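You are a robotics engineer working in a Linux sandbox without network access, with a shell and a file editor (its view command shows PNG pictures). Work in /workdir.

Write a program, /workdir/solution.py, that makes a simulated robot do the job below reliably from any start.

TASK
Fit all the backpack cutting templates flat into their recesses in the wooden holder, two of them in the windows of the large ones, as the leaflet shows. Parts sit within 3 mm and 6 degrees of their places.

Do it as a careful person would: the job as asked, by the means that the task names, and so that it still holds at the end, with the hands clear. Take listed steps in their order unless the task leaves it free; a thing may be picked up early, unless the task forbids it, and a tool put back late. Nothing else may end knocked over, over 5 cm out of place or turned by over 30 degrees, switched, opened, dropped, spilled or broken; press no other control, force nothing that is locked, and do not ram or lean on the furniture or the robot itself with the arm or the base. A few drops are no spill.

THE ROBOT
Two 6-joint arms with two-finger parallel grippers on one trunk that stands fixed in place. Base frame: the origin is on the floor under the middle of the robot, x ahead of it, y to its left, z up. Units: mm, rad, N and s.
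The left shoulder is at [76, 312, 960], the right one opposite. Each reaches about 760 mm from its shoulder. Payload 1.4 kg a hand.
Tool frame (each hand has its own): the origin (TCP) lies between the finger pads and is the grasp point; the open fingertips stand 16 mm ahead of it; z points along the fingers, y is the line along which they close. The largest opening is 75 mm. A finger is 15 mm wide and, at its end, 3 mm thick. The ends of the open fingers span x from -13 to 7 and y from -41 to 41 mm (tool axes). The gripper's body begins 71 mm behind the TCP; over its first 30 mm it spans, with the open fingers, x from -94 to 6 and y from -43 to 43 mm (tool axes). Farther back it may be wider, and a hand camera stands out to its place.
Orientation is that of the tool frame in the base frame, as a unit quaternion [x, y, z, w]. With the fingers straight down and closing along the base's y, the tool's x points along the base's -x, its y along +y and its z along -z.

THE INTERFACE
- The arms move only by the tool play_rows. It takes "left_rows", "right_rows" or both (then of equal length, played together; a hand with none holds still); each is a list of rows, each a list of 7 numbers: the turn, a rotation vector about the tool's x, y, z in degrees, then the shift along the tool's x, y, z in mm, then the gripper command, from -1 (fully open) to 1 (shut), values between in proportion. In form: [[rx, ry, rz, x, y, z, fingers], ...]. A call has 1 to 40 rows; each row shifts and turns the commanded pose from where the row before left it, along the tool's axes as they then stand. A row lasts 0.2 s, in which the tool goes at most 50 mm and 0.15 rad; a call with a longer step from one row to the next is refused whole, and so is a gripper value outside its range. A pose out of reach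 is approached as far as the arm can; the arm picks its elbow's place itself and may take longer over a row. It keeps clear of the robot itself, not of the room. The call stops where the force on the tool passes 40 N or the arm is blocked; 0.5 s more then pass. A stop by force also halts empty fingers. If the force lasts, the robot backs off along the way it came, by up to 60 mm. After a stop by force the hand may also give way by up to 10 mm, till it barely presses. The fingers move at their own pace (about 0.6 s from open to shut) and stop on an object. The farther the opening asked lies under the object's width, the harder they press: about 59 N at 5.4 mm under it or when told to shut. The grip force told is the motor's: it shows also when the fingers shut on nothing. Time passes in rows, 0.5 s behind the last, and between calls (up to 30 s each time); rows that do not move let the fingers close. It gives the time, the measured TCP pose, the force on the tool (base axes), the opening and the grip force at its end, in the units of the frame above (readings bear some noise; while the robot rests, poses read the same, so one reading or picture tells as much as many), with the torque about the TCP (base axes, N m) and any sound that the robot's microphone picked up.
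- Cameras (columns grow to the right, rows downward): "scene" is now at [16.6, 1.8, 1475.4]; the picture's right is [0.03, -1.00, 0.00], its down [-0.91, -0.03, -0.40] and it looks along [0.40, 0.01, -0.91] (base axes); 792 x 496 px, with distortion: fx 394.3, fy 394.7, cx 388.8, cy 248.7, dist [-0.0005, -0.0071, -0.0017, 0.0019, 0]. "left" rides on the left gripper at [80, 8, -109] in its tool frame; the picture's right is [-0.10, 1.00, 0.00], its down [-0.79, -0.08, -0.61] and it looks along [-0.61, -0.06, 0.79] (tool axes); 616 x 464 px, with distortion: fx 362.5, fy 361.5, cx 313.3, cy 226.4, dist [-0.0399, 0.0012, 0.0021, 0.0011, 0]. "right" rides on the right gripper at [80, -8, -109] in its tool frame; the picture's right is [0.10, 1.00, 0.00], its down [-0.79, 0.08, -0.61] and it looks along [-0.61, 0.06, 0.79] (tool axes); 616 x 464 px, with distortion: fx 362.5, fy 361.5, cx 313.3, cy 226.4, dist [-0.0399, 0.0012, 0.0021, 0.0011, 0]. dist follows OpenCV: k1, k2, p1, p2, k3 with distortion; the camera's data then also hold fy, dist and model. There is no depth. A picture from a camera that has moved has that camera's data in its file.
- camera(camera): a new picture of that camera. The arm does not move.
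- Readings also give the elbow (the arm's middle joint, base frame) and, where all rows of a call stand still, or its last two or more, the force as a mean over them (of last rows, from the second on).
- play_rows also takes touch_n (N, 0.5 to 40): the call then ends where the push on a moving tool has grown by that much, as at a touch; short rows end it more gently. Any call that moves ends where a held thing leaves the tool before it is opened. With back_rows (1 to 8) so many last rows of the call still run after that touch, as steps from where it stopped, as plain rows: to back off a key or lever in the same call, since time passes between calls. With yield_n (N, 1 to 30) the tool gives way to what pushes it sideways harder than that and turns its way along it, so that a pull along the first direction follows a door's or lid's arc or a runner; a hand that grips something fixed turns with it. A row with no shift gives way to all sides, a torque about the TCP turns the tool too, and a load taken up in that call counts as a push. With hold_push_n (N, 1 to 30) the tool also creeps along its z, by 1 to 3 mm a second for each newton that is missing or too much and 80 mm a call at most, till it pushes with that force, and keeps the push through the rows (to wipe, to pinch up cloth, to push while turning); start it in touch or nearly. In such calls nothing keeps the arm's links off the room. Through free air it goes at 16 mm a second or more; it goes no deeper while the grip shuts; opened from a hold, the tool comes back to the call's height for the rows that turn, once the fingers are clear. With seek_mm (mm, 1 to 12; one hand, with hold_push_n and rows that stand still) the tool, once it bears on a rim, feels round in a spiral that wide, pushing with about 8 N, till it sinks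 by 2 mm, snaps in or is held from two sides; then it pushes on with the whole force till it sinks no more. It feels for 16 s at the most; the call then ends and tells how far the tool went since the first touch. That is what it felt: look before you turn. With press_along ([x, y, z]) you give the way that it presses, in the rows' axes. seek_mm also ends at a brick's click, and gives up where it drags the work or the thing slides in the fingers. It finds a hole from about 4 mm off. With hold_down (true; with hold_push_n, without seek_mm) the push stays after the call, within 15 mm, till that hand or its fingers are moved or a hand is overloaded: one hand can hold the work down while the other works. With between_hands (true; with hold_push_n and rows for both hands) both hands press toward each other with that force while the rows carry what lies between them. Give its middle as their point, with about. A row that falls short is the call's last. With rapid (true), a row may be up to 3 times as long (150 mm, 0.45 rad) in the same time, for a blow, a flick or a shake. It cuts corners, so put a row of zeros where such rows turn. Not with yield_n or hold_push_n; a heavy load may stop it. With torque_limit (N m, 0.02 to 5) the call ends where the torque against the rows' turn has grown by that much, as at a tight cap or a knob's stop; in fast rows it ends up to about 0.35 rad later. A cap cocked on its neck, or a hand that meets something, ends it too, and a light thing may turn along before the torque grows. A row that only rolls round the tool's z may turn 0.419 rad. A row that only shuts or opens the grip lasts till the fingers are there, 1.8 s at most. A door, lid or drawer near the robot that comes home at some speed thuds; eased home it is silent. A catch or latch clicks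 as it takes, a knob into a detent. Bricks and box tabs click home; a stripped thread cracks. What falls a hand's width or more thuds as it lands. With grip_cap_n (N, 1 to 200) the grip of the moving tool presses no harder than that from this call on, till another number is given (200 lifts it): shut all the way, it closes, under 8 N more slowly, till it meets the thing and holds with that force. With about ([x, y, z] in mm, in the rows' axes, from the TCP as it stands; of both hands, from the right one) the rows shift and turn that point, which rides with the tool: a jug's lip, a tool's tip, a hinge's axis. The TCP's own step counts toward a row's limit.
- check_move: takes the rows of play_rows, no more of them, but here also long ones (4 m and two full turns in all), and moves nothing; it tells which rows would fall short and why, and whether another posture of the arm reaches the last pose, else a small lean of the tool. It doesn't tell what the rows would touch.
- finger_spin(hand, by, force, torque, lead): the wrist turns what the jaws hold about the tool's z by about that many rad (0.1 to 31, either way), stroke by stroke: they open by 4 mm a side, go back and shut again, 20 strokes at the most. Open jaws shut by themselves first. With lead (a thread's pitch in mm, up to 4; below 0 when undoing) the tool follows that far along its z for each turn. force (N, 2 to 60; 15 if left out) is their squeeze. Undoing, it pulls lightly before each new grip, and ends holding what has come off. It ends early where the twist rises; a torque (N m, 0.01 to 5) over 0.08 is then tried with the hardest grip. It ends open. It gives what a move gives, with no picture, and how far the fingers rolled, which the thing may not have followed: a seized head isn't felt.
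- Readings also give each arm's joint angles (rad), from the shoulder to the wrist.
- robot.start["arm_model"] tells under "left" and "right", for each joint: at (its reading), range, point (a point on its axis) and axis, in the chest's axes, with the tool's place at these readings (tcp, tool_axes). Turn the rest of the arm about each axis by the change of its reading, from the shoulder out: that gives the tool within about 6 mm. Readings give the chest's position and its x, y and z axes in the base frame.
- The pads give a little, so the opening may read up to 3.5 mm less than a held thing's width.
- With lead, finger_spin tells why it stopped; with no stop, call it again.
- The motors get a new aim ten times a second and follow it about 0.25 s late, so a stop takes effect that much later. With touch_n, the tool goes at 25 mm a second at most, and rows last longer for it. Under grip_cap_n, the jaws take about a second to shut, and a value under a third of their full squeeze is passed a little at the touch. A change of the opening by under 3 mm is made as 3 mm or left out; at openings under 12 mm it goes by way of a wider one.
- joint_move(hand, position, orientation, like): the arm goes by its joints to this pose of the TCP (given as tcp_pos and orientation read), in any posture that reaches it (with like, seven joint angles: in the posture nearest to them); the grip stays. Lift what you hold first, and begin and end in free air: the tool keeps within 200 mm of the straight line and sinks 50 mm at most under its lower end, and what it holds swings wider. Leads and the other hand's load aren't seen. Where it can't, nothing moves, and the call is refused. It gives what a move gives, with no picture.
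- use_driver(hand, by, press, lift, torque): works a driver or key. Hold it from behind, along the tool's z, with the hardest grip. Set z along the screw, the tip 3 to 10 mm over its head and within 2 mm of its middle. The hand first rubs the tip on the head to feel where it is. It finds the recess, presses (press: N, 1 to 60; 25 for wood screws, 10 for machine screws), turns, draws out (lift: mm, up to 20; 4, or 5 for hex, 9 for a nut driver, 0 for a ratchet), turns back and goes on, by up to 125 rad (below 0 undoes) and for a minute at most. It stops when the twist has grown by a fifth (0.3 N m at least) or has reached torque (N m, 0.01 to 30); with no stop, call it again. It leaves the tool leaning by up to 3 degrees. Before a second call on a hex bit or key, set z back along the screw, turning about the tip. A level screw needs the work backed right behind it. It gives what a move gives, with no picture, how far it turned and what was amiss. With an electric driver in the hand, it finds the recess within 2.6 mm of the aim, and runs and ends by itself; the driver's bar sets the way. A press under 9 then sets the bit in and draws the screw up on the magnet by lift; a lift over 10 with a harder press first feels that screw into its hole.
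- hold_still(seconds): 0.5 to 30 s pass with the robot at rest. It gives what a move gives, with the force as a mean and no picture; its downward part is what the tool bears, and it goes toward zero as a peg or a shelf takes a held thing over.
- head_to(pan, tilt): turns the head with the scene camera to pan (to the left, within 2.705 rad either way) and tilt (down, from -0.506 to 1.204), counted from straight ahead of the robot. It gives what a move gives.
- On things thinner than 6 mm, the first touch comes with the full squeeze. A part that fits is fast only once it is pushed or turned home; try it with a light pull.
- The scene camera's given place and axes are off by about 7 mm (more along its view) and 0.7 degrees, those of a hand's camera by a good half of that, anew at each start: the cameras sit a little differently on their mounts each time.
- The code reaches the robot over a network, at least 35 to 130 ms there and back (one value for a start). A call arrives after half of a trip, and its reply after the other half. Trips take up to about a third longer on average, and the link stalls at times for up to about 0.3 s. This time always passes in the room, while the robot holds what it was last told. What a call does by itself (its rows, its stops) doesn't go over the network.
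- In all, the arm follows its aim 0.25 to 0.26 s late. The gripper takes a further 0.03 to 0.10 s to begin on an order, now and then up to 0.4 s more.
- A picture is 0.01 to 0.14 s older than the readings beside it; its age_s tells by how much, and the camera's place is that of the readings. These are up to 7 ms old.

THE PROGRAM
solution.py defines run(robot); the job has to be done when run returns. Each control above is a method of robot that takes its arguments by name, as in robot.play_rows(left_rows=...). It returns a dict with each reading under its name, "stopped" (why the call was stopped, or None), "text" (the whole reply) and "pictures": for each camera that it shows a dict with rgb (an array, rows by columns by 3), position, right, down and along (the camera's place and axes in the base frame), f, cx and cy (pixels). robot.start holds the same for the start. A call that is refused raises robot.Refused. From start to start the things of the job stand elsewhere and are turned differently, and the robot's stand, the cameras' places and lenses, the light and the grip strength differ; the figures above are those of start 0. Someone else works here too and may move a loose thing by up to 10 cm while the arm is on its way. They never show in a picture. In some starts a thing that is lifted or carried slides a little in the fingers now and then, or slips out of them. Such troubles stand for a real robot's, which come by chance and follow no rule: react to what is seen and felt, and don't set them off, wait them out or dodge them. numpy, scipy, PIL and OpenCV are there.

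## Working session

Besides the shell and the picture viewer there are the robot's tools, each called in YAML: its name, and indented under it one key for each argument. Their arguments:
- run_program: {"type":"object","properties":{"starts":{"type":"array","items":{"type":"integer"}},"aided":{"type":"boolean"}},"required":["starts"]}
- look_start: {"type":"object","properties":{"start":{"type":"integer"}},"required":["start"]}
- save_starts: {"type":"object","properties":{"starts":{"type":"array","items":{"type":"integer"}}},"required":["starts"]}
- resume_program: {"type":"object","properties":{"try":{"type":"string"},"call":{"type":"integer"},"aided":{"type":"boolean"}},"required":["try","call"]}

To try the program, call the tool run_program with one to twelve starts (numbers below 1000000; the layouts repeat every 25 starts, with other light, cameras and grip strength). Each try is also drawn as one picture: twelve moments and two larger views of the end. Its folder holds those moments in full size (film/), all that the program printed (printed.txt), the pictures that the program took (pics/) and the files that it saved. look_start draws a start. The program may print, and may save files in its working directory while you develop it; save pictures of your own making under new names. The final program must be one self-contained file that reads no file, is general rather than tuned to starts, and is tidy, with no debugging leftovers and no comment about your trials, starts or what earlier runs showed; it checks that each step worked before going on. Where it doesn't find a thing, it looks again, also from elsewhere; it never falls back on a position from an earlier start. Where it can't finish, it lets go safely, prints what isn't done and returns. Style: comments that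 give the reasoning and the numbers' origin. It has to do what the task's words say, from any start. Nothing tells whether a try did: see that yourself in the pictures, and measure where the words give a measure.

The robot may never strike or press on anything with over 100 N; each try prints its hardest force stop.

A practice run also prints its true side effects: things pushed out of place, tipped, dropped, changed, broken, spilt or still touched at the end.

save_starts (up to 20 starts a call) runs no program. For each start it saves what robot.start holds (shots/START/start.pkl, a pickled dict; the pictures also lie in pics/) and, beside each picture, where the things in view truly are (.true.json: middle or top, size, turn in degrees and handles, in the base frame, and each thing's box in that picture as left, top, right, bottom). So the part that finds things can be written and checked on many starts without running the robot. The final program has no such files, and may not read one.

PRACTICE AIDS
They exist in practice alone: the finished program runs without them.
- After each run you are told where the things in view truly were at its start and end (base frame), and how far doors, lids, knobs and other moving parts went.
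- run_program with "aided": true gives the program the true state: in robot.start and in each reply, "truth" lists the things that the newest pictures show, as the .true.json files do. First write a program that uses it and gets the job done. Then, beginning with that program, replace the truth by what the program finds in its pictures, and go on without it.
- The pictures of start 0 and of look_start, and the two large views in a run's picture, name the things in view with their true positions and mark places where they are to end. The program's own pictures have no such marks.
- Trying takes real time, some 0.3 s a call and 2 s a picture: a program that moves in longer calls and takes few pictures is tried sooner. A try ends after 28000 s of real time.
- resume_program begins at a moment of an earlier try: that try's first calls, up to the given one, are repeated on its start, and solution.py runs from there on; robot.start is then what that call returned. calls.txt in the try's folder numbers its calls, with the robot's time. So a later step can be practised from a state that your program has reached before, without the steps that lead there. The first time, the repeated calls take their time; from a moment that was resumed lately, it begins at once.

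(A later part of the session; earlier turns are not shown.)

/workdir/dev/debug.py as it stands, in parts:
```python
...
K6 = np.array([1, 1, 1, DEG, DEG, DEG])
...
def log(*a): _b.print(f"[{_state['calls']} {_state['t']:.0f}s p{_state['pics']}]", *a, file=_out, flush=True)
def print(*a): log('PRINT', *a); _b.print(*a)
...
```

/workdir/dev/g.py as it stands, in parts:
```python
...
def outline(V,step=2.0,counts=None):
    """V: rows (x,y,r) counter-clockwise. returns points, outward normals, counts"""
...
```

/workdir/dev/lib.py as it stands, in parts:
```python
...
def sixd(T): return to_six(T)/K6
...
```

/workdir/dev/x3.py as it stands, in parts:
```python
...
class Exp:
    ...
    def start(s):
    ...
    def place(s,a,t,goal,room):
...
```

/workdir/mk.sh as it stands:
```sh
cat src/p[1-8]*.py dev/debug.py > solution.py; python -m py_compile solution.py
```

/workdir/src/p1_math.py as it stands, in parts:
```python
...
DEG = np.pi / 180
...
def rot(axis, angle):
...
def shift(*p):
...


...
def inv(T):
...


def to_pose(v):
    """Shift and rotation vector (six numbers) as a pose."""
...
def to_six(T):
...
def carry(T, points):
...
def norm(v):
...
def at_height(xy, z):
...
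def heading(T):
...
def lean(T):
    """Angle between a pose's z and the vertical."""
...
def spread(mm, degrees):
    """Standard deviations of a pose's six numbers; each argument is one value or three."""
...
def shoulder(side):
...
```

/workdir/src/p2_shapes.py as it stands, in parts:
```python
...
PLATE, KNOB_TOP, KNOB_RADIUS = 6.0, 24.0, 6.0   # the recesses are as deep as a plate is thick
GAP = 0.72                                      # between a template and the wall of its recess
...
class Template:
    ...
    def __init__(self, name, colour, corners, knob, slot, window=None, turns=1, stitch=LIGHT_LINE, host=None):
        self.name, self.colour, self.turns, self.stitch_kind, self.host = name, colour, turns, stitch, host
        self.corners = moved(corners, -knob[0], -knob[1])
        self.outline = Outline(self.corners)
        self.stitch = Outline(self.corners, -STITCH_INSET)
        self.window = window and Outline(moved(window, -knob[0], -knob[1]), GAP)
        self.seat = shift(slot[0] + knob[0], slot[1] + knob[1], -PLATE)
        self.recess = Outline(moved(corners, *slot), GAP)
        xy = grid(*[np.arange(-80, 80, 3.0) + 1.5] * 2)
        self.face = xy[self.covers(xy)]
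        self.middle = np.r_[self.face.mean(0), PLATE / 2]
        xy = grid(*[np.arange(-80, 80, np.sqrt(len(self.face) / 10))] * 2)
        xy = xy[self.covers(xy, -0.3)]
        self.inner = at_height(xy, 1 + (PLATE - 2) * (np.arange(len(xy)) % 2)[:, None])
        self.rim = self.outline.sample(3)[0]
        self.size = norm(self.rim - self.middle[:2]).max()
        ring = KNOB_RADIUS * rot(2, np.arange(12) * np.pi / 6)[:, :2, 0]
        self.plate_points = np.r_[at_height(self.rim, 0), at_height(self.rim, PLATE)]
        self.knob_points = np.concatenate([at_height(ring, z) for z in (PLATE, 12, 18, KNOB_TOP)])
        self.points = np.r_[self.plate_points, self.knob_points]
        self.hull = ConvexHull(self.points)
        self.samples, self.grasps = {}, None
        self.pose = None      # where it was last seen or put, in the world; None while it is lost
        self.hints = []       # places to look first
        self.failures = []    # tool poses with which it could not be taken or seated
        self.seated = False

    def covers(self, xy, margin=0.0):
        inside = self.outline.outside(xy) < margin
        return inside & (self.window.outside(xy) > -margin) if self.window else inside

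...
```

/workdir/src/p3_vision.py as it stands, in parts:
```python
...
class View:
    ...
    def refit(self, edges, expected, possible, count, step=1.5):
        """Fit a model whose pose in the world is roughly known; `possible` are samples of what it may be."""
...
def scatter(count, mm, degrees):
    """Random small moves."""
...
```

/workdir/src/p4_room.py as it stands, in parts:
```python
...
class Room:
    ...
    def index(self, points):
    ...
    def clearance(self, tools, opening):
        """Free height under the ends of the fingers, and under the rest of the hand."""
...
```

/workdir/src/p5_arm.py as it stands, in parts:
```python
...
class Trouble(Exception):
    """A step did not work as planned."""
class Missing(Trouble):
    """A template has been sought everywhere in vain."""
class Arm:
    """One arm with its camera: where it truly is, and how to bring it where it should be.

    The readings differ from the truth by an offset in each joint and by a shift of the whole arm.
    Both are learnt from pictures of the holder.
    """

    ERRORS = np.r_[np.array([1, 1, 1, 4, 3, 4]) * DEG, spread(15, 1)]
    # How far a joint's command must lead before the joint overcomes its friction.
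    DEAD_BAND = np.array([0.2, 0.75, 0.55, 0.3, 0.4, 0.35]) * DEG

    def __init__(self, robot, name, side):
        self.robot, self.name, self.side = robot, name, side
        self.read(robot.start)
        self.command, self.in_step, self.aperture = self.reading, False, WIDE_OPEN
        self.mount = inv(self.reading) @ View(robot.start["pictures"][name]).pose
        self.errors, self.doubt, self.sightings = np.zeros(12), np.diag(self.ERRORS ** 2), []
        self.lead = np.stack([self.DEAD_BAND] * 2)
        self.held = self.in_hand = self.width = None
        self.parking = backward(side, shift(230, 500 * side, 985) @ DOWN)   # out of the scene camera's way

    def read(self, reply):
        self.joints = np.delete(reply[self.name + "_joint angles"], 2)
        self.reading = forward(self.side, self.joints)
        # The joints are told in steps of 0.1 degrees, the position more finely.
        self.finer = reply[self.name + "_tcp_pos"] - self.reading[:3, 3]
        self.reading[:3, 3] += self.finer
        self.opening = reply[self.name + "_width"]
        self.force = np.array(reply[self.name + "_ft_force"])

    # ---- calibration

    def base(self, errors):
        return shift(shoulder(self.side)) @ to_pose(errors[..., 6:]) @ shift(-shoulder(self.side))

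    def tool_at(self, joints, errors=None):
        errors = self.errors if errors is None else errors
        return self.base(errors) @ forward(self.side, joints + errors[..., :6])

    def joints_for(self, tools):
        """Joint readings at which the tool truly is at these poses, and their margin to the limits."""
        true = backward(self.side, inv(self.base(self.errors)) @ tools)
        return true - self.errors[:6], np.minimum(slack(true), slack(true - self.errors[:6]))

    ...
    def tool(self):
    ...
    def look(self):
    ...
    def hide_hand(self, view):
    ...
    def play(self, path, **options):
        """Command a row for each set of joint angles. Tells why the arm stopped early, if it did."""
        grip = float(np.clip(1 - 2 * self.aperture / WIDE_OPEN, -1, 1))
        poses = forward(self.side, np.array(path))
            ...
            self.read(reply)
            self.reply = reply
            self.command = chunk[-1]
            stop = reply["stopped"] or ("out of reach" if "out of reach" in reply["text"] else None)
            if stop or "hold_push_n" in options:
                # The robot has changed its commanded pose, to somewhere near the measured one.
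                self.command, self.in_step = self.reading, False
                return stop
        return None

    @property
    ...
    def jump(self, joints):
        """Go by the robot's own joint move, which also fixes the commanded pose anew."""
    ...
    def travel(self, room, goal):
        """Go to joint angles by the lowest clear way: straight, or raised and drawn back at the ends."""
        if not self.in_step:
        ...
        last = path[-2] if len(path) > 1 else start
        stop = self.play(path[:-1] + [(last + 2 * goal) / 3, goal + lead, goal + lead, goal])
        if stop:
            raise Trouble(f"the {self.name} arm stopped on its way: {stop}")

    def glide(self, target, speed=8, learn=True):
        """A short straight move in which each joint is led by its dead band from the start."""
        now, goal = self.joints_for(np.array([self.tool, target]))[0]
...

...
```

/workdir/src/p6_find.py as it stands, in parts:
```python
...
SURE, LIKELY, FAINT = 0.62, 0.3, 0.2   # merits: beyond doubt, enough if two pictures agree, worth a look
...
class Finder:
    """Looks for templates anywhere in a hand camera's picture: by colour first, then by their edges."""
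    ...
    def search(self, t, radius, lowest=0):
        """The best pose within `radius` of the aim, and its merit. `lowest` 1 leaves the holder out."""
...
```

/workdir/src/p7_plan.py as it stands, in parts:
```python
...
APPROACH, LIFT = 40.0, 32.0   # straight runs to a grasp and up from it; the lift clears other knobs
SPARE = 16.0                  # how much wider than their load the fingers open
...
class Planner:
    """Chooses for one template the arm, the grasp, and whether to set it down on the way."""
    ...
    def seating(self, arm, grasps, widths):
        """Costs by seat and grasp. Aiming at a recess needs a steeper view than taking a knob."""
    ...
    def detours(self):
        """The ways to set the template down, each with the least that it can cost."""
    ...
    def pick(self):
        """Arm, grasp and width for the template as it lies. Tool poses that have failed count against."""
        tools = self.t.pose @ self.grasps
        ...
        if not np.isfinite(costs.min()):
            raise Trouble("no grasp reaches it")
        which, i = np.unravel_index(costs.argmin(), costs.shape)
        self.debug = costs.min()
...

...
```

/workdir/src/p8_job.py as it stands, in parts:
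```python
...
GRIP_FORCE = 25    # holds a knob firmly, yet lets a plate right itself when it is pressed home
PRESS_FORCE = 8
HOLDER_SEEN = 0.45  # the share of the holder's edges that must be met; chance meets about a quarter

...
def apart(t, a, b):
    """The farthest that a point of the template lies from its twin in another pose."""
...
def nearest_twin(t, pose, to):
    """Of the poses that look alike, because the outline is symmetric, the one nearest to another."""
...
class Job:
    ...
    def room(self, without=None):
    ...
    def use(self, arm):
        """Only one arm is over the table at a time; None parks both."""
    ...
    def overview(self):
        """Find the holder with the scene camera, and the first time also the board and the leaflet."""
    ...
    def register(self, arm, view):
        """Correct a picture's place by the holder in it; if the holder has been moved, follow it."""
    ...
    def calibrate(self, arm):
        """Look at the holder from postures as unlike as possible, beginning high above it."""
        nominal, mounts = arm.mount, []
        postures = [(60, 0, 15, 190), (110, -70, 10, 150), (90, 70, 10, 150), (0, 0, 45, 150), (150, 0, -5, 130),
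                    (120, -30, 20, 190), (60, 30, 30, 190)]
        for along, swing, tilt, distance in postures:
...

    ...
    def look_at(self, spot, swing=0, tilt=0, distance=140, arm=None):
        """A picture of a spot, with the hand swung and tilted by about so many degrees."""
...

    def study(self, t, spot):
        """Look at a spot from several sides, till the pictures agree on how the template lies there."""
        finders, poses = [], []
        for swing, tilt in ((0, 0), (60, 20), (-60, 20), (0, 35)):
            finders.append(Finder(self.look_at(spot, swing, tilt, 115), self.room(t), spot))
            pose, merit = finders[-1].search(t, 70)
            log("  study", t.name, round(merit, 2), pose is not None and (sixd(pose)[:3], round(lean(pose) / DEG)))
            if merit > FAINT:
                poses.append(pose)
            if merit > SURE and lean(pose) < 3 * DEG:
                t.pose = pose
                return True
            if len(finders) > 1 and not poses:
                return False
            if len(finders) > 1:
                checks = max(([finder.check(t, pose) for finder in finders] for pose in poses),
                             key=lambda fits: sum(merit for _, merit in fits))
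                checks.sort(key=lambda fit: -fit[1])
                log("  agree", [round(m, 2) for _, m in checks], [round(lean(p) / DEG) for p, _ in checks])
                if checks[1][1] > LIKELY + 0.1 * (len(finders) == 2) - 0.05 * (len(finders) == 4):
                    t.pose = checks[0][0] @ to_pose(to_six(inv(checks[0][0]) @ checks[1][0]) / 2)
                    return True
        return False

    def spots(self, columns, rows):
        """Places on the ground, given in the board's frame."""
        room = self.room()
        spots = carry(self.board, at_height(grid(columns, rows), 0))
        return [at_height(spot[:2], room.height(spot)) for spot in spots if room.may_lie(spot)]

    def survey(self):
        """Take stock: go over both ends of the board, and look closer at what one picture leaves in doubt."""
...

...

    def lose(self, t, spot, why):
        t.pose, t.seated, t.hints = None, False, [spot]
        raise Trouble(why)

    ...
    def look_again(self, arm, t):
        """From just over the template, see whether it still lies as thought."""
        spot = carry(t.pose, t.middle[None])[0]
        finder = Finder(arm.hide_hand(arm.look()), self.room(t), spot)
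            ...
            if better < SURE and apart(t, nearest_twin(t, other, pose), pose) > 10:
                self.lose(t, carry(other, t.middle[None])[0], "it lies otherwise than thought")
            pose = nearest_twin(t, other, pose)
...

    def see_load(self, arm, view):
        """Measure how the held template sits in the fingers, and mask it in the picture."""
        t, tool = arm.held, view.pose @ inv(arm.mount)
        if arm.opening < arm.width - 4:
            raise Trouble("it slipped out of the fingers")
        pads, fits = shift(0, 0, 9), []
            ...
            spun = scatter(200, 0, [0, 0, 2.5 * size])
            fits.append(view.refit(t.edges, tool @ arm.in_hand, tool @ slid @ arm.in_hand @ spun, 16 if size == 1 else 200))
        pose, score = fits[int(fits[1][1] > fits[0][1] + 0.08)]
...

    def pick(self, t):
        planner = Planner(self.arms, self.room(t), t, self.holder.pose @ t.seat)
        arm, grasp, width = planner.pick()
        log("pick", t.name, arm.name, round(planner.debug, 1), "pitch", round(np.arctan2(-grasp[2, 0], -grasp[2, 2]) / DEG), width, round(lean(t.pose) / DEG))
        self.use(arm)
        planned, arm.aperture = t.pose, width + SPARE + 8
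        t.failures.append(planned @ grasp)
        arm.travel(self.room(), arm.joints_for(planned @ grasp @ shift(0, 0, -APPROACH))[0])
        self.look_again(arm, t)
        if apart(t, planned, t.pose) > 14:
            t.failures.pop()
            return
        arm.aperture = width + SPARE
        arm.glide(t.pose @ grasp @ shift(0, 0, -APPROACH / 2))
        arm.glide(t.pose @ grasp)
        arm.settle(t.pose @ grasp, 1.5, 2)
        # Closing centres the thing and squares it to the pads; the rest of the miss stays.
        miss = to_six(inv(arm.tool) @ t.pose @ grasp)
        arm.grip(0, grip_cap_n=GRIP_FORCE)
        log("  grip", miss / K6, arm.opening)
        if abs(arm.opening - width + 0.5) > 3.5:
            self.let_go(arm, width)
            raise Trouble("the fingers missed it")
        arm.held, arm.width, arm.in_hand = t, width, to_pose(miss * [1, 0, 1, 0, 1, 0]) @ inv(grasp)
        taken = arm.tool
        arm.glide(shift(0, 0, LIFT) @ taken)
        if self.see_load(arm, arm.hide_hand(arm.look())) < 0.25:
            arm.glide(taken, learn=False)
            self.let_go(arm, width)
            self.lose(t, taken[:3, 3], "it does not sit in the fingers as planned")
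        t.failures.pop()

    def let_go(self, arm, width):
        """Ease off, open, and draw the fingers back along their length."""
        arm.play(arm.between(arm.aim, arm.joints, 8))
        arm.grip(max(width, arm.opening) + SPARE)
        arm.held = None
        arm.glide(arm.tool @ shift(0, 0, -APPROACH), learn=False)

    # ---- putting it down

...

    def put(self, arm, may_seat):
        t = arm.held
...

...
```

View /workdir/v/c1.png

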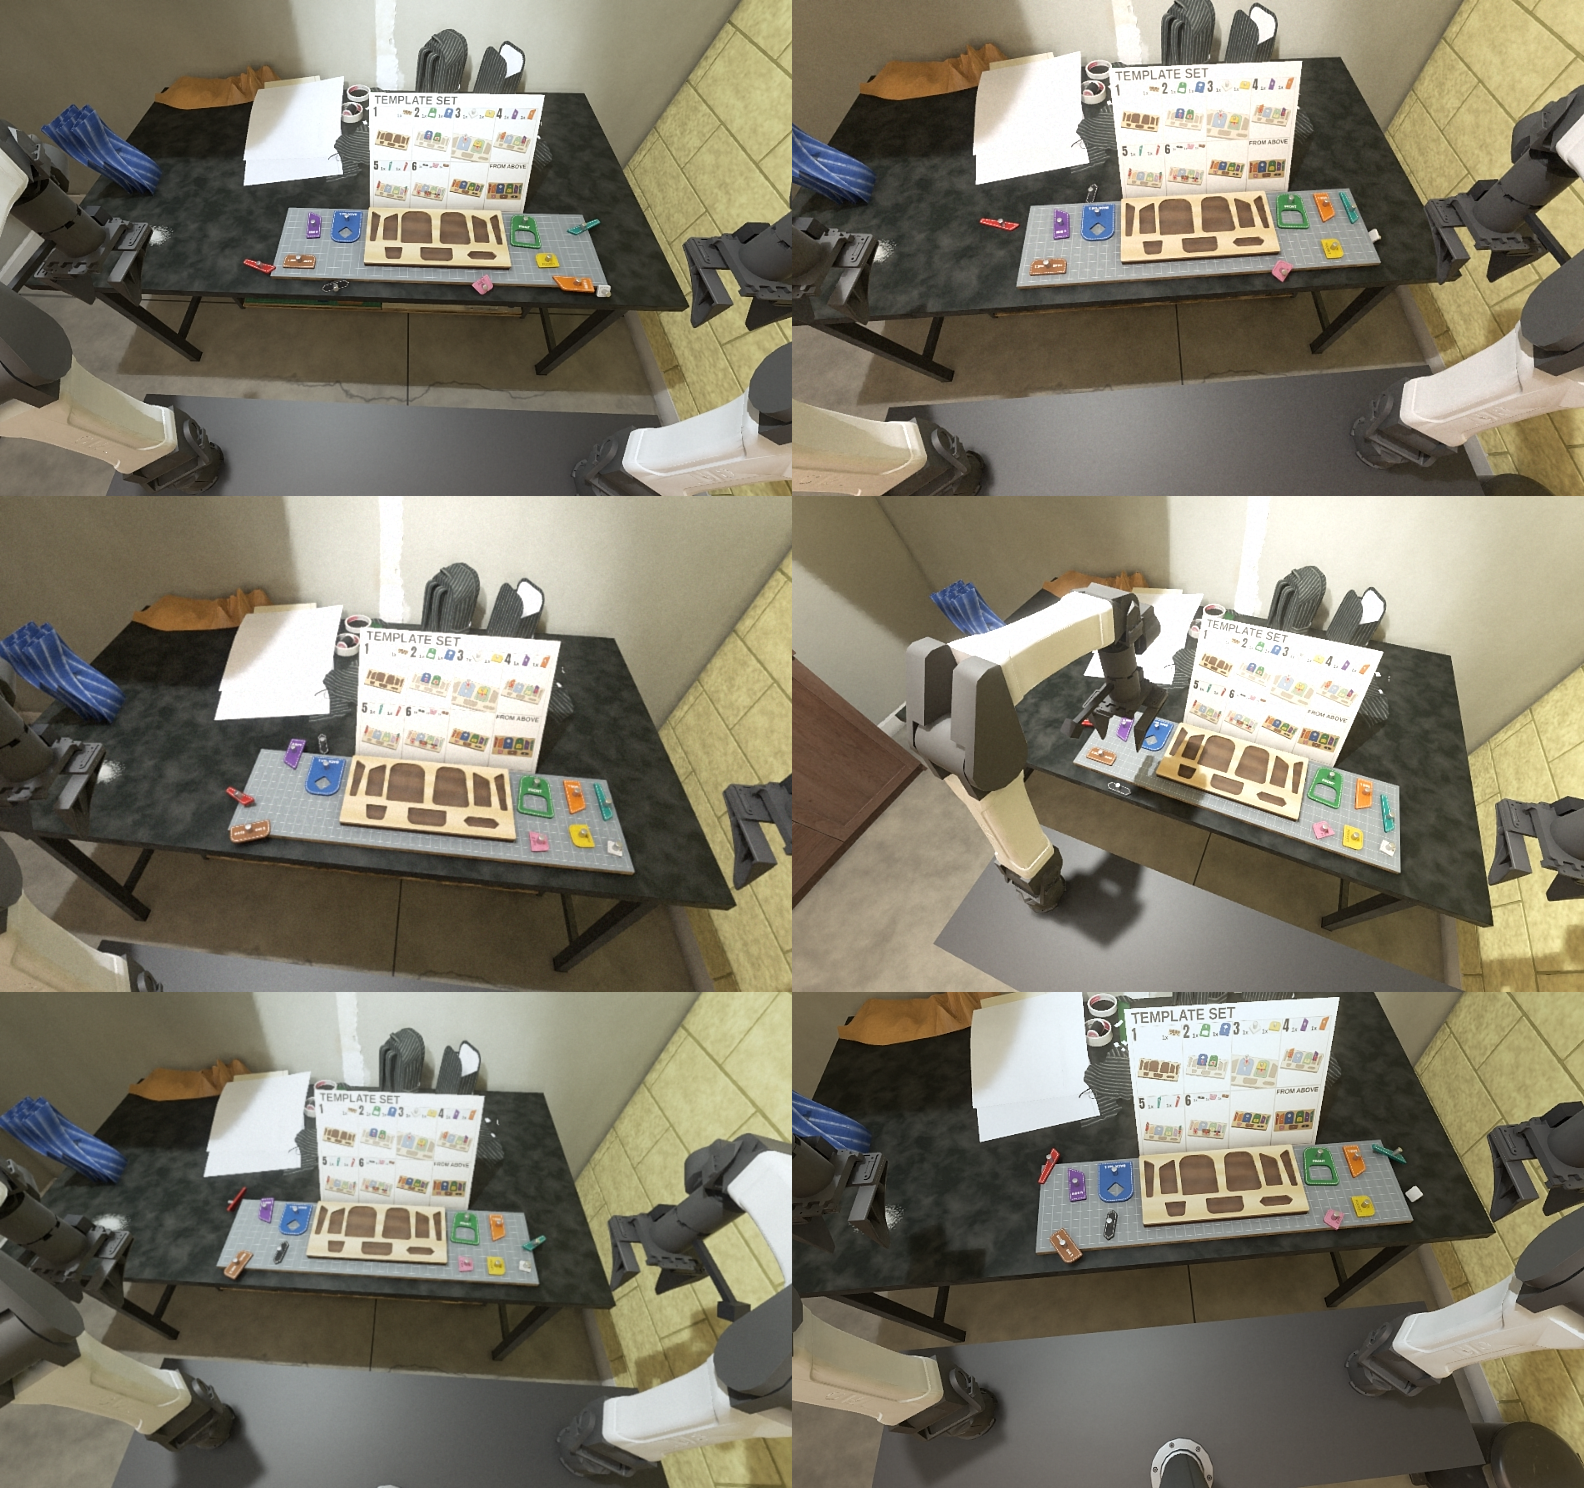

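```bash
cd /workdir; for s in 15 19 4 9; do echo == $s; grep -E "study|agree|find " runs/014_start$s/out.txt | sed -e 's/array//; s/\[[0-9]* [0-9]*s //' | cut -c1-110; done | head -150
```

```text
== 15
p24]   study side pocket 0.66 (([ 405.12, -320.03,  770.97]), 0)
== 19
p24]   study lash patch 0.43 (([ 423.62, -339.46,  756.7 ]), 113)
p25]   study lash patch 0.35 (([ 423.66, -342.52,  756.88]), 113)
p25]   agree [0.43, 0.36] [113, 113]
p26]   study lash patch 0.4 (([ 427.11, -342.93,  752.31]), 111)
p26]   agree [0.42, 0.39, 0.35] [113, 111, 113]
p27]   study left strap 0.0 False
p28]   study left strap 0.0 False
p127]   study left strap 0.0 False
p128]   study left strap 0.0 False
p129]   study left strap 0.41 (([398.99, 514.41, 757.55]), 120)
p130]   study left strap 0.37 (([400.76, 512.63, 759.74]), 117)
p130]   agree [0.42, 0.36] [118, 117]
p131]   study left strap 0.12 (([388.56, 522.66, 770.47]), 112)
p131]   agree [0.42, 0.36, 0.35] [118, 117, 116]
p136]   study left strap 0.31 (([485.75, 289.52, 780.46]), 99)
p137]   study left strap 0.39 (([469.19, 283.64, 769.27]), 95)
p137]   agree [0.39, 0.34] [95, 99]
p138]   study left strap 0.71 (([468.54, 288.27, 768.66]), 92)
p138]   agree [0.72, 0.39, 0.35] [92, 95, 99]
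== 4
p24]   study lash patch 0.44 (([ 436.23, -507.34,  746.18]), 113)
p25]   study lash patch 0.29 (([ 431.65, -514.12,  749.56]), 118)
p25]   agree [0.44, 0.29] [113, 112]
p26]   study lash patch 0.48 (([ 438.63, -502.65,  748.53]), 133)
p26]   agree [0.44, 0.44, 0.29] [113, 116, 112]
p27]   study right gusset 0.53 (([644.45, 239.09, 744.47]), 23)
p28]   study right gusset 0.51 (([646.32, 238.02, 743.92]), 23)
p28]   agree [0.53, 0.52] [23, 23]
p29]   study right strap 0.49 (([ 563.81, -490.45,  742.5 ]), 22)
p30]   study right strap 0.77 (([ 560.47, -490.09,  744.05]), 21)
p30]   agree [0.77, 0.49] [21, 22]
p132]   study front pocket 0.38 (([ 556.56, -139.68,  760.03]), 0)
p133]   study front pocket 0.37 (([ 558.63, -141.52,  758.03]), 0)
p133]   agree [0.39, 0.38] [1, 1]
p134]   study front pocket 0.32 (([ 556.68, -137.73,  760.13]), 0)
p134]   agree [0.39, 0.38, 0.33] [1, 1, 0]
p144]   study left gusset 0.95 (([ 501.75, -393.21,  745.5 ]), 0)
p228]   find side pocket [505.71 -92.36 763.08] 0.14
p229]   find side pocket [615.71 -92.91 763.08] 0.07
p230]   find side pocket [ 505.01 -232.36  763.08] 0.0
p231]   find side pocket [ 615.   -232.91  763.08] 0.0
p232]   find side pocket [395.71 -91.81 727.69] 0.45
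p233]   study side pocket 0.55 (([ 390.44, -200.52,  728.36]), 0)
p234]   study side pocket 0.39 (([ 392.29, -201.91,  728.13]), 0)
p234]   agree [0.55, 0.41] [0, 0]
== 9
p24]   study lash patch 0.52 (([ 446.51, -481.95,  769.34]), 53)
p25]   study lash patch 0.46 (([ 447.32, -487.22,  764.87]), 52)
p25]   agree [0.54, 0.45] [51, 52]
p26]   study left strap 0.84 (([485.35, 326.14, 766.08]), 12)
p27]   study left strap 0.45 (([482.23, 319.89, 772.92]), 12)
p27]   agree [0.84, 0.46] [12, 13]
p28]   study handle 0.3 (([ 397.94, -626.21,  771.27]), 76)
p29]   study handle 0.22 (([ 388.82, -638.95,  778.05]), 135)
p29]   agree [0.3, 0.05] [76, 74]
p30]   study handle 0.24 (([ 376.47, -569.14,  776.46]), 136)
p30]   agree [0.3, 0.05, -0.03] [76, 74, 75]
p31]   study handle 0.23 (([ 381.81, -602.55,  763.87]), 75)
p31]   agree [0.3, 0.05, 0.02, -0.03] [76, 74, 75, 76]
p135]   study handle 0.29 (([ 404.02, -625.75,  774.48]), 125)
p136]   study handle 0.19 (([ 387.86, -647.2 ,  779.4 ]), 135)
p136]   agree [0.29, 0.05] [125, 128]
p137]   study handle 0.23 (([ 373.03, -571.3 ,  774.94]), 135)
p137]   agree [0.3, 0.05, -0.03] [125, 128, 125]
p138]   study handle 0.23 (([ 380.22, -601.55,  765.68]), 74)
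p138]   agree [0.23, 0.17, -0.03, -0.06] [74, 73, 76, 74]
p139]   study handle 0.23 (([ 493.86, -490.4 ,  785.07]), 115)
p140]   study handle 0.0 False
p140]   agree [0.23, -0.01] [115, 116]
p141]   study handle 0.23 (([ 421.53, -391.25,  780.39]), 93)
p141]   agree [0.23, -0.01, -0.11] [115, 116, 112]
p142]   study handle 0.23 (([ 440.18, -395.21,  773.69]), 139)
p142]   agree [0.24, 0.04, -0.04, -0.09] [139, 139, 139, 141]
p143]   study handle 0.22 (([ 575.7 , -491.97,  791.92]), 111)
p144]   study handle 0.18 (([ 675.51, -472.11,  773.25]), 35)
p144]   agree [0.22, -0.13] [111, 113]
p145]   study handle 0.26 (([ 557.49, -474.72,  779.49]), 79)
p145]   agree [0.26, -0.02, -0.12] [79, 76, 78]
p146]   study handle 0.21 (([ 579.17, -493.92,  780.73]), 62)
p146]   agree [0.26, -0.01, -0.03, -0.12] [79, 81, 79, 78]
p147]   find handle [ 433.39 -657.52  755.33] 0.3
p148]   study handle 0.31 (([ 385.07, -685.52,  770.81]), 72)
p149]   study handle 0.3 (([ 389.29, -698.76,  773.61]), 87)
p149]   agree [0.31, 0.0] [72, 75]
p150]   study handle 0.18 (([ 390.93, -625.89,  770.04]), 109)
p150]   agree [0.31, 0.01, 0.0] [72, 70, 75]
p151]   study handle 0.26 (([ 430.47, -670.66,  769.15]), 134)
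p151]   agree [0.31, 0.04, 0.01, 0.0] [72, 73, 70, 75]
p152]   find handle [ 434.76 -517.52  755.33] 0.4
p153]   study handle 0.31 (([ 404.93, -482.72,  764.91]), 76)
p154]   study handle 0.19 (([ 392.38, -516.34,  770.03]), 74)
p154]   agree [0.3, 0.11] [76, 77]
p155]   study handle 0.27 (([ 415.1 , -465.06,  785.04]), 97)
p155]   agree [0.3, 0.11, 0.07] [76, 77, 79]
p156]   study handle 0.24 (([ 375.58, -443.14,  771.5 ]), 70)
p156]   agree [0.3, 0.11, 0.07, 0.04] [76, 77, 79, 76]
p157]   find handle [ 543.38 -658.59  755.33] 0.25
p158]   study handle 0.26 (([ 596.02, -666.33,  784.41]), 148)
p159]   study handle 0.15 (([ 582.27, -682.76,  785.91]), 133)
p159]   agree [0.26, 0.02] [148, 145]
p160]   study handle 0.22 (([ 674.59, -636.28,  781.79]), 149)
p160]   agree [0.26, 0.06, 0.02] [148, 153, 145]
p161]   study handle 0.26 (([ 605.8, -668.3,  782.9]), 143)
p161]   agree [0.26, 0.26, 0.06, 0.02] [142, 148, 153, 145]
p162]   find side pocket [548.86 -98.62 791.13] 0.2
p163]   study side pocket 0.0 False
p164]   study side pocket 0.0 False
p165]   find side pocket [658.86 -99.7  791.13] 0.16
p166]   find side pocket [550.23  41.37 791.13] 0.0
p167]   find side pocket [ 547.49 -238.61  791.13] 0.0
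p168]   find side pocket [438.87 -97.54 755.33] 0.5
p169]   study side pocket 0.59 (([ 451.53, -208.61,  768.19]), 38)
p170]   study side pocket 0.45 (([ 452.54, -210.05,  768.44]), 40)
p170]   agree [0.59, 0.46] [38, 40]
```

```bash
cd /workdir; for s in 15 19 4 9; do echo == $s; grep -E "survey" runs/014_start$s/out.txt | sed -e 's/\[[0-9]* [0-9]*s //; s/\]   survey//' | tr '\n' ';'; echo; done; grep -h again runs/014*/out.txt | awk '{print $5}' | sort | tr '\n' ' '
```

```text
== 15
p12 lash patch 0.18 98;p12 front pocket 0.61 0;p12 left gusset 0.16 143;p12 handle 0.16 102;p12 side pocket 0.53 0;p12 bag floor 0.17 146;p13 front panel 0.85 0;p13 lash patch 0.42 0;p13 front pocket 0.51 0;p13 left gusset 0.9 0;p13 left strap 0.14 8;p13 handle 0.23 141;p13 side pocket 0.36 0;p13 bag floor 0.34 0;p14 back panel 0.03 140;p14 lash patch 0.29 64;p14 front pocket 0.25 139;p14 right strap 0.6 0;p14 handle 0.27 60;p14 bag floor 0.18 21;p15 lash patch 0.25 131;p15 front pocket 0.2 0;p15 right strap 0.29 0;p15 handle 0.21 0;p15 bag floor 0.37 0;p16 lash patch 0.65 0;p16 front pocket 0.25 148;p16 right strap 0.84 0;p16 handle 0.22 82;p16 bag floor 0.49 0;p17 front pocket 0.63 0;p17 handle 0.22 99;p17 bag floor 0.17 124;p18 right gusset 0.86 0;p18 handle 0.99 0;p18 bag floor 1.07 1;p19 back panel 0.87 1;p20 left strap 0.77 0;
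== 19
p12 lash patch 0.3 36;p12 front pocket 0.6 0;p12 left gusset 0.23 0;p12 handle 0.24 69;p12 side pocket 0.63 0;p12 bag floor 0.21 138;p13 front panel 0.89 0;p13 lash patch 0.24 98;p13 front pocket 0.64 0;p13 left gusset 0.8 0;p13 left strap 0.23 0;p13 right strap 0.73 0;p13 handle 0.28 26;p13 bag floor 0.27 0;p14 lash patch 0.22 86;p14 left strap 0.07 96;p14 handle 0.25 130;p14 bag floor 0.21 26;p15 lash patch 0.26 128;p15 handle 0.08 104;p15 bag floor 0.54 0;p16 lash patch 0.43 113;p16 handle 0.33 96;p16 bag floor 0.33 0;p17 lash patch 0.42 113;p17 handle 0.34 97;p17 bag floor 0.15 154;p18 lash patch 0.18 118;p18 right gusset 0.77 1;p18 handle 0.86 0;p18 bag floor 0.92 0;p19 back panel 0.78 0;p19 lash patch 0.21 93;p20 lash patch 0.33 148;p21 lash patch 0.19 92;p22 lash patch 0.16 103;p22 left strap 0.33 110;p23 lash patch 0.17 145;p23 left strap 0.41 118;
== 4
p12 lash patch 0.16 116;p12 front pocket 0.62 0;p12 left gusset 0.08 147;p12 handle 0.18 147;p12 bag floor 0.23 0;p13 front panel 0.81 0;p13 lash patch 0.23 109;p13 left gusset 0.8 0;p13 left strap 0.12 28;p13 right strap 0.18 19;p13 handle 0.17 0;p13 bag floor 0.36 0;p14 back panel 0.14 53;p14 lash patch 0.21 127;p14 left strap 0.04 81;p14 right strap 0.18 0;p14 handle 0.22 53;p14 bag floor 0.34 0;p15 lash patch 0.28 134;p15 right strap 0.21 14;p15 handle 0.09 108;p15 bag floor 0.39 18;p16 lash patch 0.3 114;p16 right strap 0.58 22;p16 handle 0.22 32;p16 bag floor 0.48 0;p17 lash patch 0.43 114;p17 handle 0.19 88;p17 bag floor 0.15 149;p18 lash patch 0.18 122;p18 handle 0.87 0;p18 bag floor 0.91 0;p19 back panel 0.81 0;p19 lash patch 0.18 94;p19 right gusset 0.27 22;p20 lash patch 0.19 106;p20 right gusset 0.6 23;p21 lash patch 0.18 134;p21 right gusset 0.35 23;p21 left strap 0.39 0;p22 lash patch 0.2 0;p22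 left strap 0.84 0;p23 lash patch 0.21 122;
== 9
p12 lash patch 0.54 50;p12 front pocket 0.64 0;p12 left gusset 1.0 0;p12 handle 0.23 0;p12 bag floor 0.08 0;p13 front panel 0.73 0;p13 lash patch 0.22 110;p13 right strap 0.56 0;p13 handle 0.22 28;p13 bag floor 0.24 61;p14 back panel 0.14 44;p14 lash patch 0.23 47;p14 right strap 0.75 0;p14 handle 0.23 0;p15 lash patch 0.18 144;p15 handle 0.23 0;p16 lash patch 0.16 117;p16 handle 0.18 150;p17 lash patch 0.5 52;p17 handle 0.26 76;p17 bag floor 0.15 118;p18 lash patch 0.27 96;p18 right gusset 0.27 0;p18 left strap 0.29 0;p18 handle 0.69 56;p18 bag floor 1.09 0;p19 back panel 0.85 0;p19 lash patch 0.23 97;p19 right gusset 0.75 0;p19 handle 0.28 137;p20 lash patch 0.19 136;p20 handle 0.32 136;p21 lash patch 0.19 137;p21 handle 0.28 79;p22 lash patch 0.25 70;p22 left strap 0.02 117;p22 handle 0.21 93;p23 lash patch 0.23 106;p23 left strap 0.73 12;p23 handle 0.18 99;
-0.12 0.05 0.1 0.29 0.35 0.35 0.37 0.38 0.39 0.4 0.4 0.42 0.44 0.46 0.47 0.47 0.48 0.48 0.49 0.52 0.53 0.55 0.55 0.55 0.56 0.56 0.57 0.57 0.57 0.58 0.58 0.59 0.6 0.6 0.62 0.62 0.63 0.64 0.65 0.66 0.66 0.66 0.67 0.67 0.68 0.69 0.69 0.71 0.71 0.72 0.73 0.74 0.75 0.76 0.77 0.77 0.79 0.8 0.8 0.8 0.81 0.82 0.82 0.82 0.82 0.84 0.86 0.86 0.88 0.93 0.93 play_rows play_rows play_rows play_rows stopped tops tops tops 
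```

```bash
cd /workdir; cp -r src src_014; python - <<'E'
import re
def sub(f,a,b,n=1):
    s=open(f).read(); assert s.count(a)==n,(f,a[:60],s.count(a)); open(f,'w').write(s.replace(a,b))
def between(f,a,b,new):
    s=open(f).read(); i=s.index(a); j=s.index(b,i) if b else len(s); open(f,'w').write(s[:i]+new+s[j:])
f='src/p5_arm.py'
sub(f,'''    # How far a joint's command must lead before the joint overcomes its friction.
    DEAD_BAND = np.array([0.2, 0.75, 0.55, 0.3, 0.4, 0.35]) * DEG
''','''    # How far friction leaves each joint short of its command, as measured in free air.
    DEAD_BAND = np.array([0.2, 0.8, 0.3, 0.15, 0.3, 0.25]) * DEG
''')
sub(f,'''        self.errors, self.doubt, self.sightings = np.zeros(12), np.diag(self.ERRORS ** 2), []
        self.lead = np.stack([self.DEAD_BAND] * 2)
''','''        self.forget()
''')
sub(f,'''    # ---- calibration

''','''    # ---- calibration

    def forget(self):
        self.errors, self.doubt, self.sightings = np.zeros(12), np.diag(self.ERRORS ** 2), []

''')
sub(f,'''            self.reply = reply
''','')
sub(f,'''            if stop or "hold_push_n" in options:
                # The robot has changed its commanded pose, to somewhere near the measured one.
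                self.command, self.in_step = self.reading, False
                return stop
        return None
''','''            if stop:
                # The robot has changed its commanded pose, to somewhere near the measured one.
                self.command, self.in_step = self.reading, False
                raise Trouble(f"the {self.name} arm was stopped: {stop}")
''')
sub(f,'''        """Command a row for each set of joint angles. Tells why the arm stopped early, if it did."""''','''        """Command a row for each set of joint angles."""''')
sub(f,'''        stop = self.play(path[:-1] + [(last + 2 * goal) / 3, goal + lead, goal + lead, goal])
        if stop:
            raise Trouble(f"the {self.name} arm stopped on its way: {stop}")
''','''        self.play(path[:-1] + [(last + 2 * goal) / 3, goal + lead, goal + lead, goal])
''')
between(f,'    def glide(',None,'''    def glide(self, target, speed=8):
        """A short straight move in which each joint is led by its dead band from the start."""
        now, goal = self.joints_for(np.array([self.tool, target]))[0]
        lead = np.sign(goal - now) * self.DEAD_BAND * (np.abs(goal - now) > 0.05 * DEG)
        path = [now + lead * 0.7] + [q + lead for q in self.between(now, goal, speed)] + [goal + lead, goal]
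        self.play(self.between(self.aim, path[0], 30)[:-1] + path)

    def settle(self, target, mm):
        """Glide to a pose, and up to twice more while the readings miss it by over `mm`."""
        for _ in range(3):
            self.glide(target)
            miss = to_six(inv(self.tool) @ target)
            if norm(miss[:3]) < mm and norm(miss[3:]) < mm * 0.5 * DEG:
                return

    def lower(self, target, beyond):
        """From 12 mm above it, go down through a pose as exactly as the arm can, and `beyond` mm farther.

        Five joints first come to their places, always from the same side, so that friction leaves each
        short by a known amount. Then the shoulder alone lowers the tool, so that its lag, the largest,
        changes only the time of passing. The last half is straight, since the shoulder's way is an arc.
        """
        lifter, downward = np.eye(6)[1], np.array([1, 1, 1, -1, 1, 1])
        ends = np.array([target, shift(0, 0, -beyond / 2) @ target])
        through, deep = self.joints_for(ends)[0] + downward * self.DEAD_BAND
        per_mm = lifter / norm((target[:3, 3] - shoulder(self.side))[:2])
        above = through - 12 * per_mm - 2 * self.DEAD_BAND * lifter
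        run_up = downward * (2 * self.DEAD_BAND + 0.4 * DEG) * (1 - lifter)
        raised = self.aim + lifter * min(0, (above - self.aim)[1])
        sunk = beyond / 2 * per_mm
        self.play(self.between(self.aim, raised, 15) + self.between(raised, above - run_up, 15)
                  + [above - share * run_up for share in (1, 0.6, 0.25, 0)]
                  + self.between(above, through + sunk, 8) + [through + sunk, deep + sunk])

    def grip(self, aperture, **options):
        self.aperture = aperture
        self.play([self.aim], **options)

''')

f='src/p2_shapes.py'
sub(f,"        self.hints = []       # places to look first","        self.hints = []       # places where it may be, each as (merit, point)")

f='src/p7_plan.py'
sub(f,'''        """Arm, grasp and width for the template as it lies. Tool poses that have failed count against."""''','''        """Arm, grasp and width for the template as it lies, or None. Tool poses that have failed count against."""''')
sub(f,'''            raise Trouble("no grasp reaches it")
''','''            return None
''')
between(f,'    def put(',None,'''    def put(self, arm):
        """For the grasp in hand: the turn in which to seat it, or else the poses of its setting down."""
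        held = arm, inv(arm.in_hand)[None], np.array([arm.width])
        costs = self.seating(*held)[:, 0]
        best = costs.min(), rot(2, 2 * np.pi * costs.argmin() / self.t.turns), None
        for way, least in self.detours():
            if best[0] > least:
                cost, release, rest = (a[0] for a in way(*held, np.zeros(1)))
                if cost < best[0]:
                    best = cost, None, (release, rest)
        return best[1:] if np.isfinite(best[0]) else (None, (self.t.pose, self.t.pose))
''')

f='src/p8_job.py'
sub(f,"PRESS_FORCE = 8\n","")
sub(f,'''        nominal, mounts = arm.mount, []
''','''        nominal, mounts = arm.mount, []
        arm.forget()
''')
between(f,'    def study(','    def spots(','''    def study(self, t, spot):
        """Look at a spot from several sides, till two pictures agree on how the template lies there."""
        t.hints = [hint for hint in t.hints if norm(hint[1] - spot) > 30]
        finders, poses = [], []
        # For each picture: its side, the agreement that is enough, and the least that is worth going on.
        for swing, tilt, enough, least in ((0, 0, 1, -1), (60, 20, LIKELY + 0.1, 0.12), (-60, 20, LIKELY, 0.12),
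                                           (0, 35, LIKELY - 0.02, 1)):
            finders.append(Finder(self.look_at(spot, swing, tilt, 115), self.room(t), spot))
            pose, merit = finders[-1].search(t, 70)
            log("  study", t.name, round(merit, 2), pose is not None and (sixd(pose)[:3], round(lean(pose) / DEG)))
            if merit > SURE and lean(pose) < 3 * DEG:
                t.pose = pose
                return
            if merit > FAINT:
                poses.append(pose)
            if len(finders) > 1:
                if not poses:
                    return
                checks = [sorted((f.check(t, pose) for f in finders), key=lambda fit: -fit[1]) for pose in poses]
                (first, best), (second, agreement) = max(checks, key=lambda fits: fits[0][1] + 2 * fits[1][1])[:2]
                log("  agree", round(best, 2), round(agreement, 2), round(lean(first) / DEG), round(lean(second) / DEG))
                if agreement > enough:
                    t.pose = first @ to_pose(to_six(inv(first) @ second) / 2)
                    return
                if agreement < least and best < LIKELY + 0.05:
                    return

''')
between(f,'    def survey(','    def lose(','''    def scan(self, spot, templates):
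        """Seek templates in one picture of a spot. What isn't beyond doubt is noted as a hint."""
        finder = Finder(self.look_at(spot), self.room(), spot)
        for t in templates:
            pose, merit = finder.search(t, 160, lowest=int(len(templates) > 1))
            log("  scan", t.name, round(merit, 2), round(lean(pose) / DEG), pose[:3, 3].round()) if merit > FAINT else 0
            if merit > SURE and lean(pose) < 3 * DEG:
                t.pose = pose
            elif merit > FAINT:
                t.hints = sorted(t.hints + [(merit, t.place(pose))], key=lambda hint: -hint[0])

    def survey(self):
        """Take stock, so that the arms know what is in their way: go round the board, then follow the hints."""
        for side in (1, -1):
            for x, y in ((90, -135), (275, -110), (275, 0), (275, 110), (410, 110), (410, 0), (410, -110)):
                lost = [t for t in self.templates if t.pose is None]
                for spot in self.spots([x * side], [y]) if lost else []:
                    self.scan(spot, lost)
        for t in self.templates:
            if t.pose is None and t.hints:
                self.study(t, t.hints[0][1])

    def find(self, t):
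        """Follow the best hints; when only weak ones are left, go over the table first, nearest places first."""
        centre = t.hints[0][1] if t.hints else self.holder.pose[:3, 3]
        sweep = sorted(self.spots(np.arange(-490, 491, 140), (-130, -20, 90, 200)), key=lambda s: norm(s - centre))
        studied = []
        while t.pose is None:
            least = min(FAINT + 0.05 * len(studied), LIKELY + 0.1) if sweep else FAINT
            fresh = [spot for merit, spot in t.hints if merit > least and all(norm(spot - old) > 30 for old in studied)]
            if fresh and len(studied) < 12:
                studied.append(fresh[0])
                self.study(t, fresh[0])
            elif sweep:
                self.scan(sweep.pop(0), [t])
            else:
                raise Missing("it is nowhere to be seen")

''')
sub(f,"t.pose, t.seated, t.hints = None, False, [spot]","t.pose, t.seated, t.hints = None, False, [(1, spot)] + t.hints")
s=open(f).read()
s=s.replace("carry(t.pose, t.middle[None])[0]","t.place(t.pose)").replace("carry(other, t.middle[None])[0]","t.place(other)")
open(f,'w').write(s)
sub('src/p2_shapes.py','''    def covers(self''','''    def place(self, pose):
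        return carry(pose, self.middle[None])[0]

    def covers(self''')
sub(f,'''    def see_load(self, arm, view):
''','''    def see_load(self, arm, view, sunk=False):
''')
sub(f,'''        t, tool = arm.held, view.pose @ inv(arm.mount)
''','''        t, tool = arm.held, view.pose @ inv(arm.mount)
        edges = t.top_edges if sunk else t.edges
''')
sub(f,"fits.append(view.refit(t.edges, tool","fits.append(view.refit(edges, tool")
between(f,'    def pick(self, t):',None,'''    def pick(self, t):
        planner = Planner(self.arms, self.room(t), t, self.holder.pose @ t.seat)
        arm, grasp, width = planner.pick() or self.lose(t, t.place(t.pose), "no grasp reaches it")
        log("pick", t.name, arm.name, round(planner.debug, 1), "pitch", round(np.arctan2(-grasp[2, 0], -grasp[2, 2]) / DEG), width, round(lean(t.pose) / DEG))
        self.use(arm)
        planned, arm.aperture = t.pose, width + SPARE + 8
        t.failures.append(planned @ grasp)
        arm.travel(self.room(), arm.joints_for(planned @ grasp @ shift(0, 0, -APPROACH))[0])
        self.look_again(arm, t)
        if apart(t, planned, t.pose) > 14:
            t.failures.pop()
            return
        arm.aperture = width + SPARE
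        arm.glide(t.pose @ grasp @ shift(0, 0, -APPROACH / 2))
        arm.settle(t.pose @ grasp, 2)
        # Closing centres the thing and squares it to the pads; the rest of the miss stays.
        miss = to_six(inv(arm.tool) @ t.pose @ grasp)
        arm.grip(0, grip_cap_n=GRIP_FORCE)
        if arm.opening > width + 1:   # the gripper is sometimes late
            arm.play([arm.aim] * 4)
        log("  grip", miss / K6, arm.opening)
        if abs(arm.opening - width + 0.5) > 3.5:
            self.let_go(arm, width)
            raise Trouble("the fingers missed it")
        arm.held, arm.width, arm.in_hand = t, width, to_pose(miss * [1, 0, 1, 0, 1, 0]) @ inv(grasp)
        taken = arm.tool
        arm.glide(shift(0, 0, LIFT) @ taken)
        if self.see_load(arm, arm.hide_hand(arm.look())) < 0.25:
            arm.glide(taken)
            self.let_go(arm, width)
            self.lose(t, taken[:3, 3], "it does not sit in the fingers as planned")
        t.failures.pop()

    def let_go(self, arm, width):
        """Ease off, open, and draw the fingers back along their length."""
        arm.play(arm.between(arm.aim, arm.joints, 8))
        arm.held = None
        arm.grip(max(width, arm.opening) + SPARE)
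        if arm.opening < arm.aperture - SPARE / 2:
            arm.play([arm.aim] * 4)
        arm.glide(arm.tool @ shift(0, 0, -APPROACH))

    # ---- putting it down

    def observe(self, arm, t, turn, sunk):
        """From one picture: the camera's place, the held template's pose and its seat's, true to each other."""
        view = arm.hide_hand(arm.look())
        self.see_load(arm, view, sunk)
        self.register(arm, view)
        return view.pose[:3, 3], view.pose @ inv(arm.mount) @ arm.in_hand, self.seat_in(view, t) @ turn

    def seat_in(self, view, t):
        """A template's seat. A window shifts with the play of the panel that it is cut in."""
        if not t.host:
            return self.holder.pose @ t.seat
        home = self.holder.pose @ t.host.seat
        pose, score = view.refit(t.host.top_edges, home, home @ scatter(100, [0.6, 0.6, 0.1], [0.05, 0.05, 0.5]), 8)
        log("  host", round(score, 2), sixd(inv(home) @ pose))
        return pose @ inv(t.host.seat) @ t.seat

    def insert(self, arm, t, turn):
        """Lower the template into its recess. Whether it went in.

        The arm repeats to about 0.7 mm, which is also the gap. So if the template lands on the rim,
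        it is lifted and lowered again, and each time half of the miss is taken for a bias.
        """
        seat = self.holder.pose @ t.seat @ turn
        arm.travel(self.room(), arm.joints_for(shift(0, 0, LIFT) @ seat @ inv(arm.in_hand))[0])
        eye, pose, seat = self.observe(arm, t, turn, False)
        log("  over", sixd(inv(seat) @ pose))
        bias = np.zeros(3)
        for _ in range(7):
            on_rim = seat @ shift(-bias[0], -bias[1], PLATE) @ rot(2, -bias[2])
            arm.lower(arm.tool @ arm.in_hand @ inv(pose) @ on_rim @ inv(arm.in_hand), PLATE + 2)
            eye, pose, seat = self.observe(arm, t, turn, True)
            miss = inv(seat) @ pose
            height = carry(miss, at_height(t.rim, 0))[:, 2].max()
            log("  down", sixd(miss), "out", round(self.stands_out(eye, t, pose, seat), 1), round(height, 1))
            if height < PLATE - 2:
                return True
            bias += 0.5 * np.clip([*miss[:2, 3], heading(miss)], -spread(3, 3)[[0, 1, 5]], spread(3, 3)[[0, 1, 5]])
            # A picture tells distances poorly, but the template is now known to bear on the rim.
            sight = pose[:3, 3] - eye
            touching = shift(sight / sight[2] * np.clip(PLATE + 0.3 - height, -1.5, 1.5)) @ pose
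            arm.in_hand, pose = arm.in_hand @ inv(pose) @ touching, touching
        return False

    def stands_out(self, eye, t, pose, seat):
        """By how many mm the template's rim, as seen from the camera, lies outside its recess.

        A picture tells heights poorly, but a plate that is not sunk is seen shifted against the recess.
        """
        eye = carry(inv(seat), eye[None])
        rim = carry(inv(seat) @ pose, at_height(t.rim, PLATE))
        outside = [t.outline.outside((eye + (rim - eye) * (z - eye[:, 2:]) / (rim - eye)[:, 2:])[:, :2]).max()
                   for z in PLATE + np.array([-0.7, 0, 0.7])]
        return max(min(outside) - GAP, rim[:, 2].mean() - PLATE - 3.5)

    def inspect(self, view, t):
        """Whether the template lies flush in its recess; notes where it is if it doesn't."""
        seat = nearest_twin(t, self.seat_in(view, t), t.pose)
        sunk, score = view.refit(t.top_edges, seat, seat @ scatter(200, [0.8, 0.8, 0.5], [0.5, 0.5, 1.5]), 12)
        free, better = view.refit(t.top_edges, seat, seat @ shift(0, 0, 3) @ scatter(200, 4, 5), 200)
        pose = free if better > score + 0.06 else sunk
        marks = view.score((inv(view.pose) @ pose)[None], t.marks, 1.5)[0][0]
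        out = self.stands_out(view.pose[:3, 3], t, pose, seat)
        log("  inspect", t.name, round(score, 2), round(better, 2), "marks", round(marks, 2), sixd(inv(seat) @ sunk), sixd(inv(seat) @ free), round(out, 2))
        t.seated = out < 0.8 and marks > 0.12
        t.pose = seat if t.seated else pose
        return t.seated

    def set_down(self, arm, release, rest):
        log("set down", sixd(inv(self.board) @ rest), round(lean(release) / DEG))
        arm.travel(self.room(), arm.joints_for(shift(0, 0, LIFT) @ release @ inv(arm.in_hand))[0])
        self.see_load(arm, arm.hide_hand(arm.look()))
        # Going 2 mm too low makes sure of the touch; the soft arm then presses with a few newtons.
        arm.glide(shift(0, 0, 12) @ release @ inv(arm.in_hand))
        arm.glide(shift(0, 0, -2) @ release @ inv(arm.in_hand), 5)
        arm.held.pose = rest
        self.let_go(arm, arm.width)

    def put(self, arm):
        t = arm.held
        turn, stopover = Planner(self.arms, self.room(), t, self.holder.pose @ t.seat).put(arm)
        if stopover:
            self.set_down(arm, *stopover)
            return
        if not self.insert(arm, t, turn):
            t.failures.append(arm.tool)
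        t.pose = arm.tool @ arm.in_hand
        self.let_go(arm, arm.width)
        view = arm.hide_hand(arm.look())
        self.register(arm, view)
        if not self.inspect(view, t):
            raise Trouble("it does not lie flat in its recess")

    # ---- the whole

    def back_off(self):
        """After a trouble: note what has left the fingers, and get the hand into free air."""
        arm = self.busy
        if arm:
            if arm.held and arm.opening < arm.width - 4:
                arm.held.pose, arm.held.hints = None, [(1, at_height(arm.tool[:2, 3], self.board[2, 3]))]
                arm.held = None
            if np.minimum(*self.room().clearance(arm.tool, arm.opening)) < 20:
                if not arm.held:
                    arm.grip(max(arm.aperture, 2 * KNOB_RADIUS + SPARE))
                arm.play(arm.between(arm.aim, arm.joints + [0, -0.07, 0, 0.04, 0, 0], 8))

    def attempt(self, what, step, *arguments):
        """Do a step. If it goes wrong, say so, back off and return the trouble."""
        try:
            step(*arguments)
        except (Trouble, self.robot.Refused) as trouble:
            print(f"{what}: {trouble}")
            if step != self.back_off:
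                self.attempt("backing off", self.back_off)
            return trouble
        return None

    def advance(self, t):
        if self.busy and self.busy.held:
            self.put(self.busy)
        elif t.pose is None:
            self.find(t)
        else:
            self.pick(t)

    def fit(self, t):
        """Find, take and put the template till it is seated. A toppled one may need seven of these steps."""
        for _ in range(20):
            if t.seated or isinstance(self.attempt(t.name, self.advance, t), Missing):
                break
        if self.busy and self.busy.held:
            self.attempt("putting back", self.set_down, self.busy, self.busy.held.pose, self.busy.held.pose)

    def check(self, t):
        """Look at a seated template once more, from a side from which it was not put in."""
        spot = t.place(t.pose)
        arm = self.arms[int(spot[1] < 0)]
        for swing in (50, -50):
            view = self.look_at(spot, swing * arm.side, 15, 110, arm)
            self.register(arm, view)
            if self.inspect(view, t):
                break

    def prepare(self):
        for arm in self.arms:
            arm.jump(arm.parking)
        self.overview()
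        before = self.holder.pose
        for arm in self.arms:
            self.calibrate(arm)
        self.overview()
        if norm((self.holder.pose - before)[:3, 3]) > 8 or abs(heading(inv(before) @ self.holder.pose)) > 2 * DEG:
            raise Trouble("the holder has moved meanwhile")

    def run(self):
        if all(self.attempt("calibrating", self.prepare) for _ in range(3)):
            return
        self.attempt("taking stock", self.survey)
        for _ in range(3):
            for t in self.templates:
                if not t.seated and (not t.host or t.host.seated):
                    self.fit(t)
            for t in self.templates:
                if t.seated:
                    self.attempt(t.name, self.check, t)
            if all(t.seated for t in self.templates):
                break


def run(robot):
    job = Job(robot)
    job.run()
    job.attempt("parking", job.use, None)
    left = [t.name for t in job.templates if not t.seated]
    print("Not in place: " + ", ".join(left) if left else "All templates are in place.")
''')
E
sh mk.sh; grep -n "learn=\|bring\|may_seat\|final_check" src/*.py
```

```text
src/p5_arm.py:16:    """One arm with its camera: where it truly is, and how to bring it where it should be.
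```

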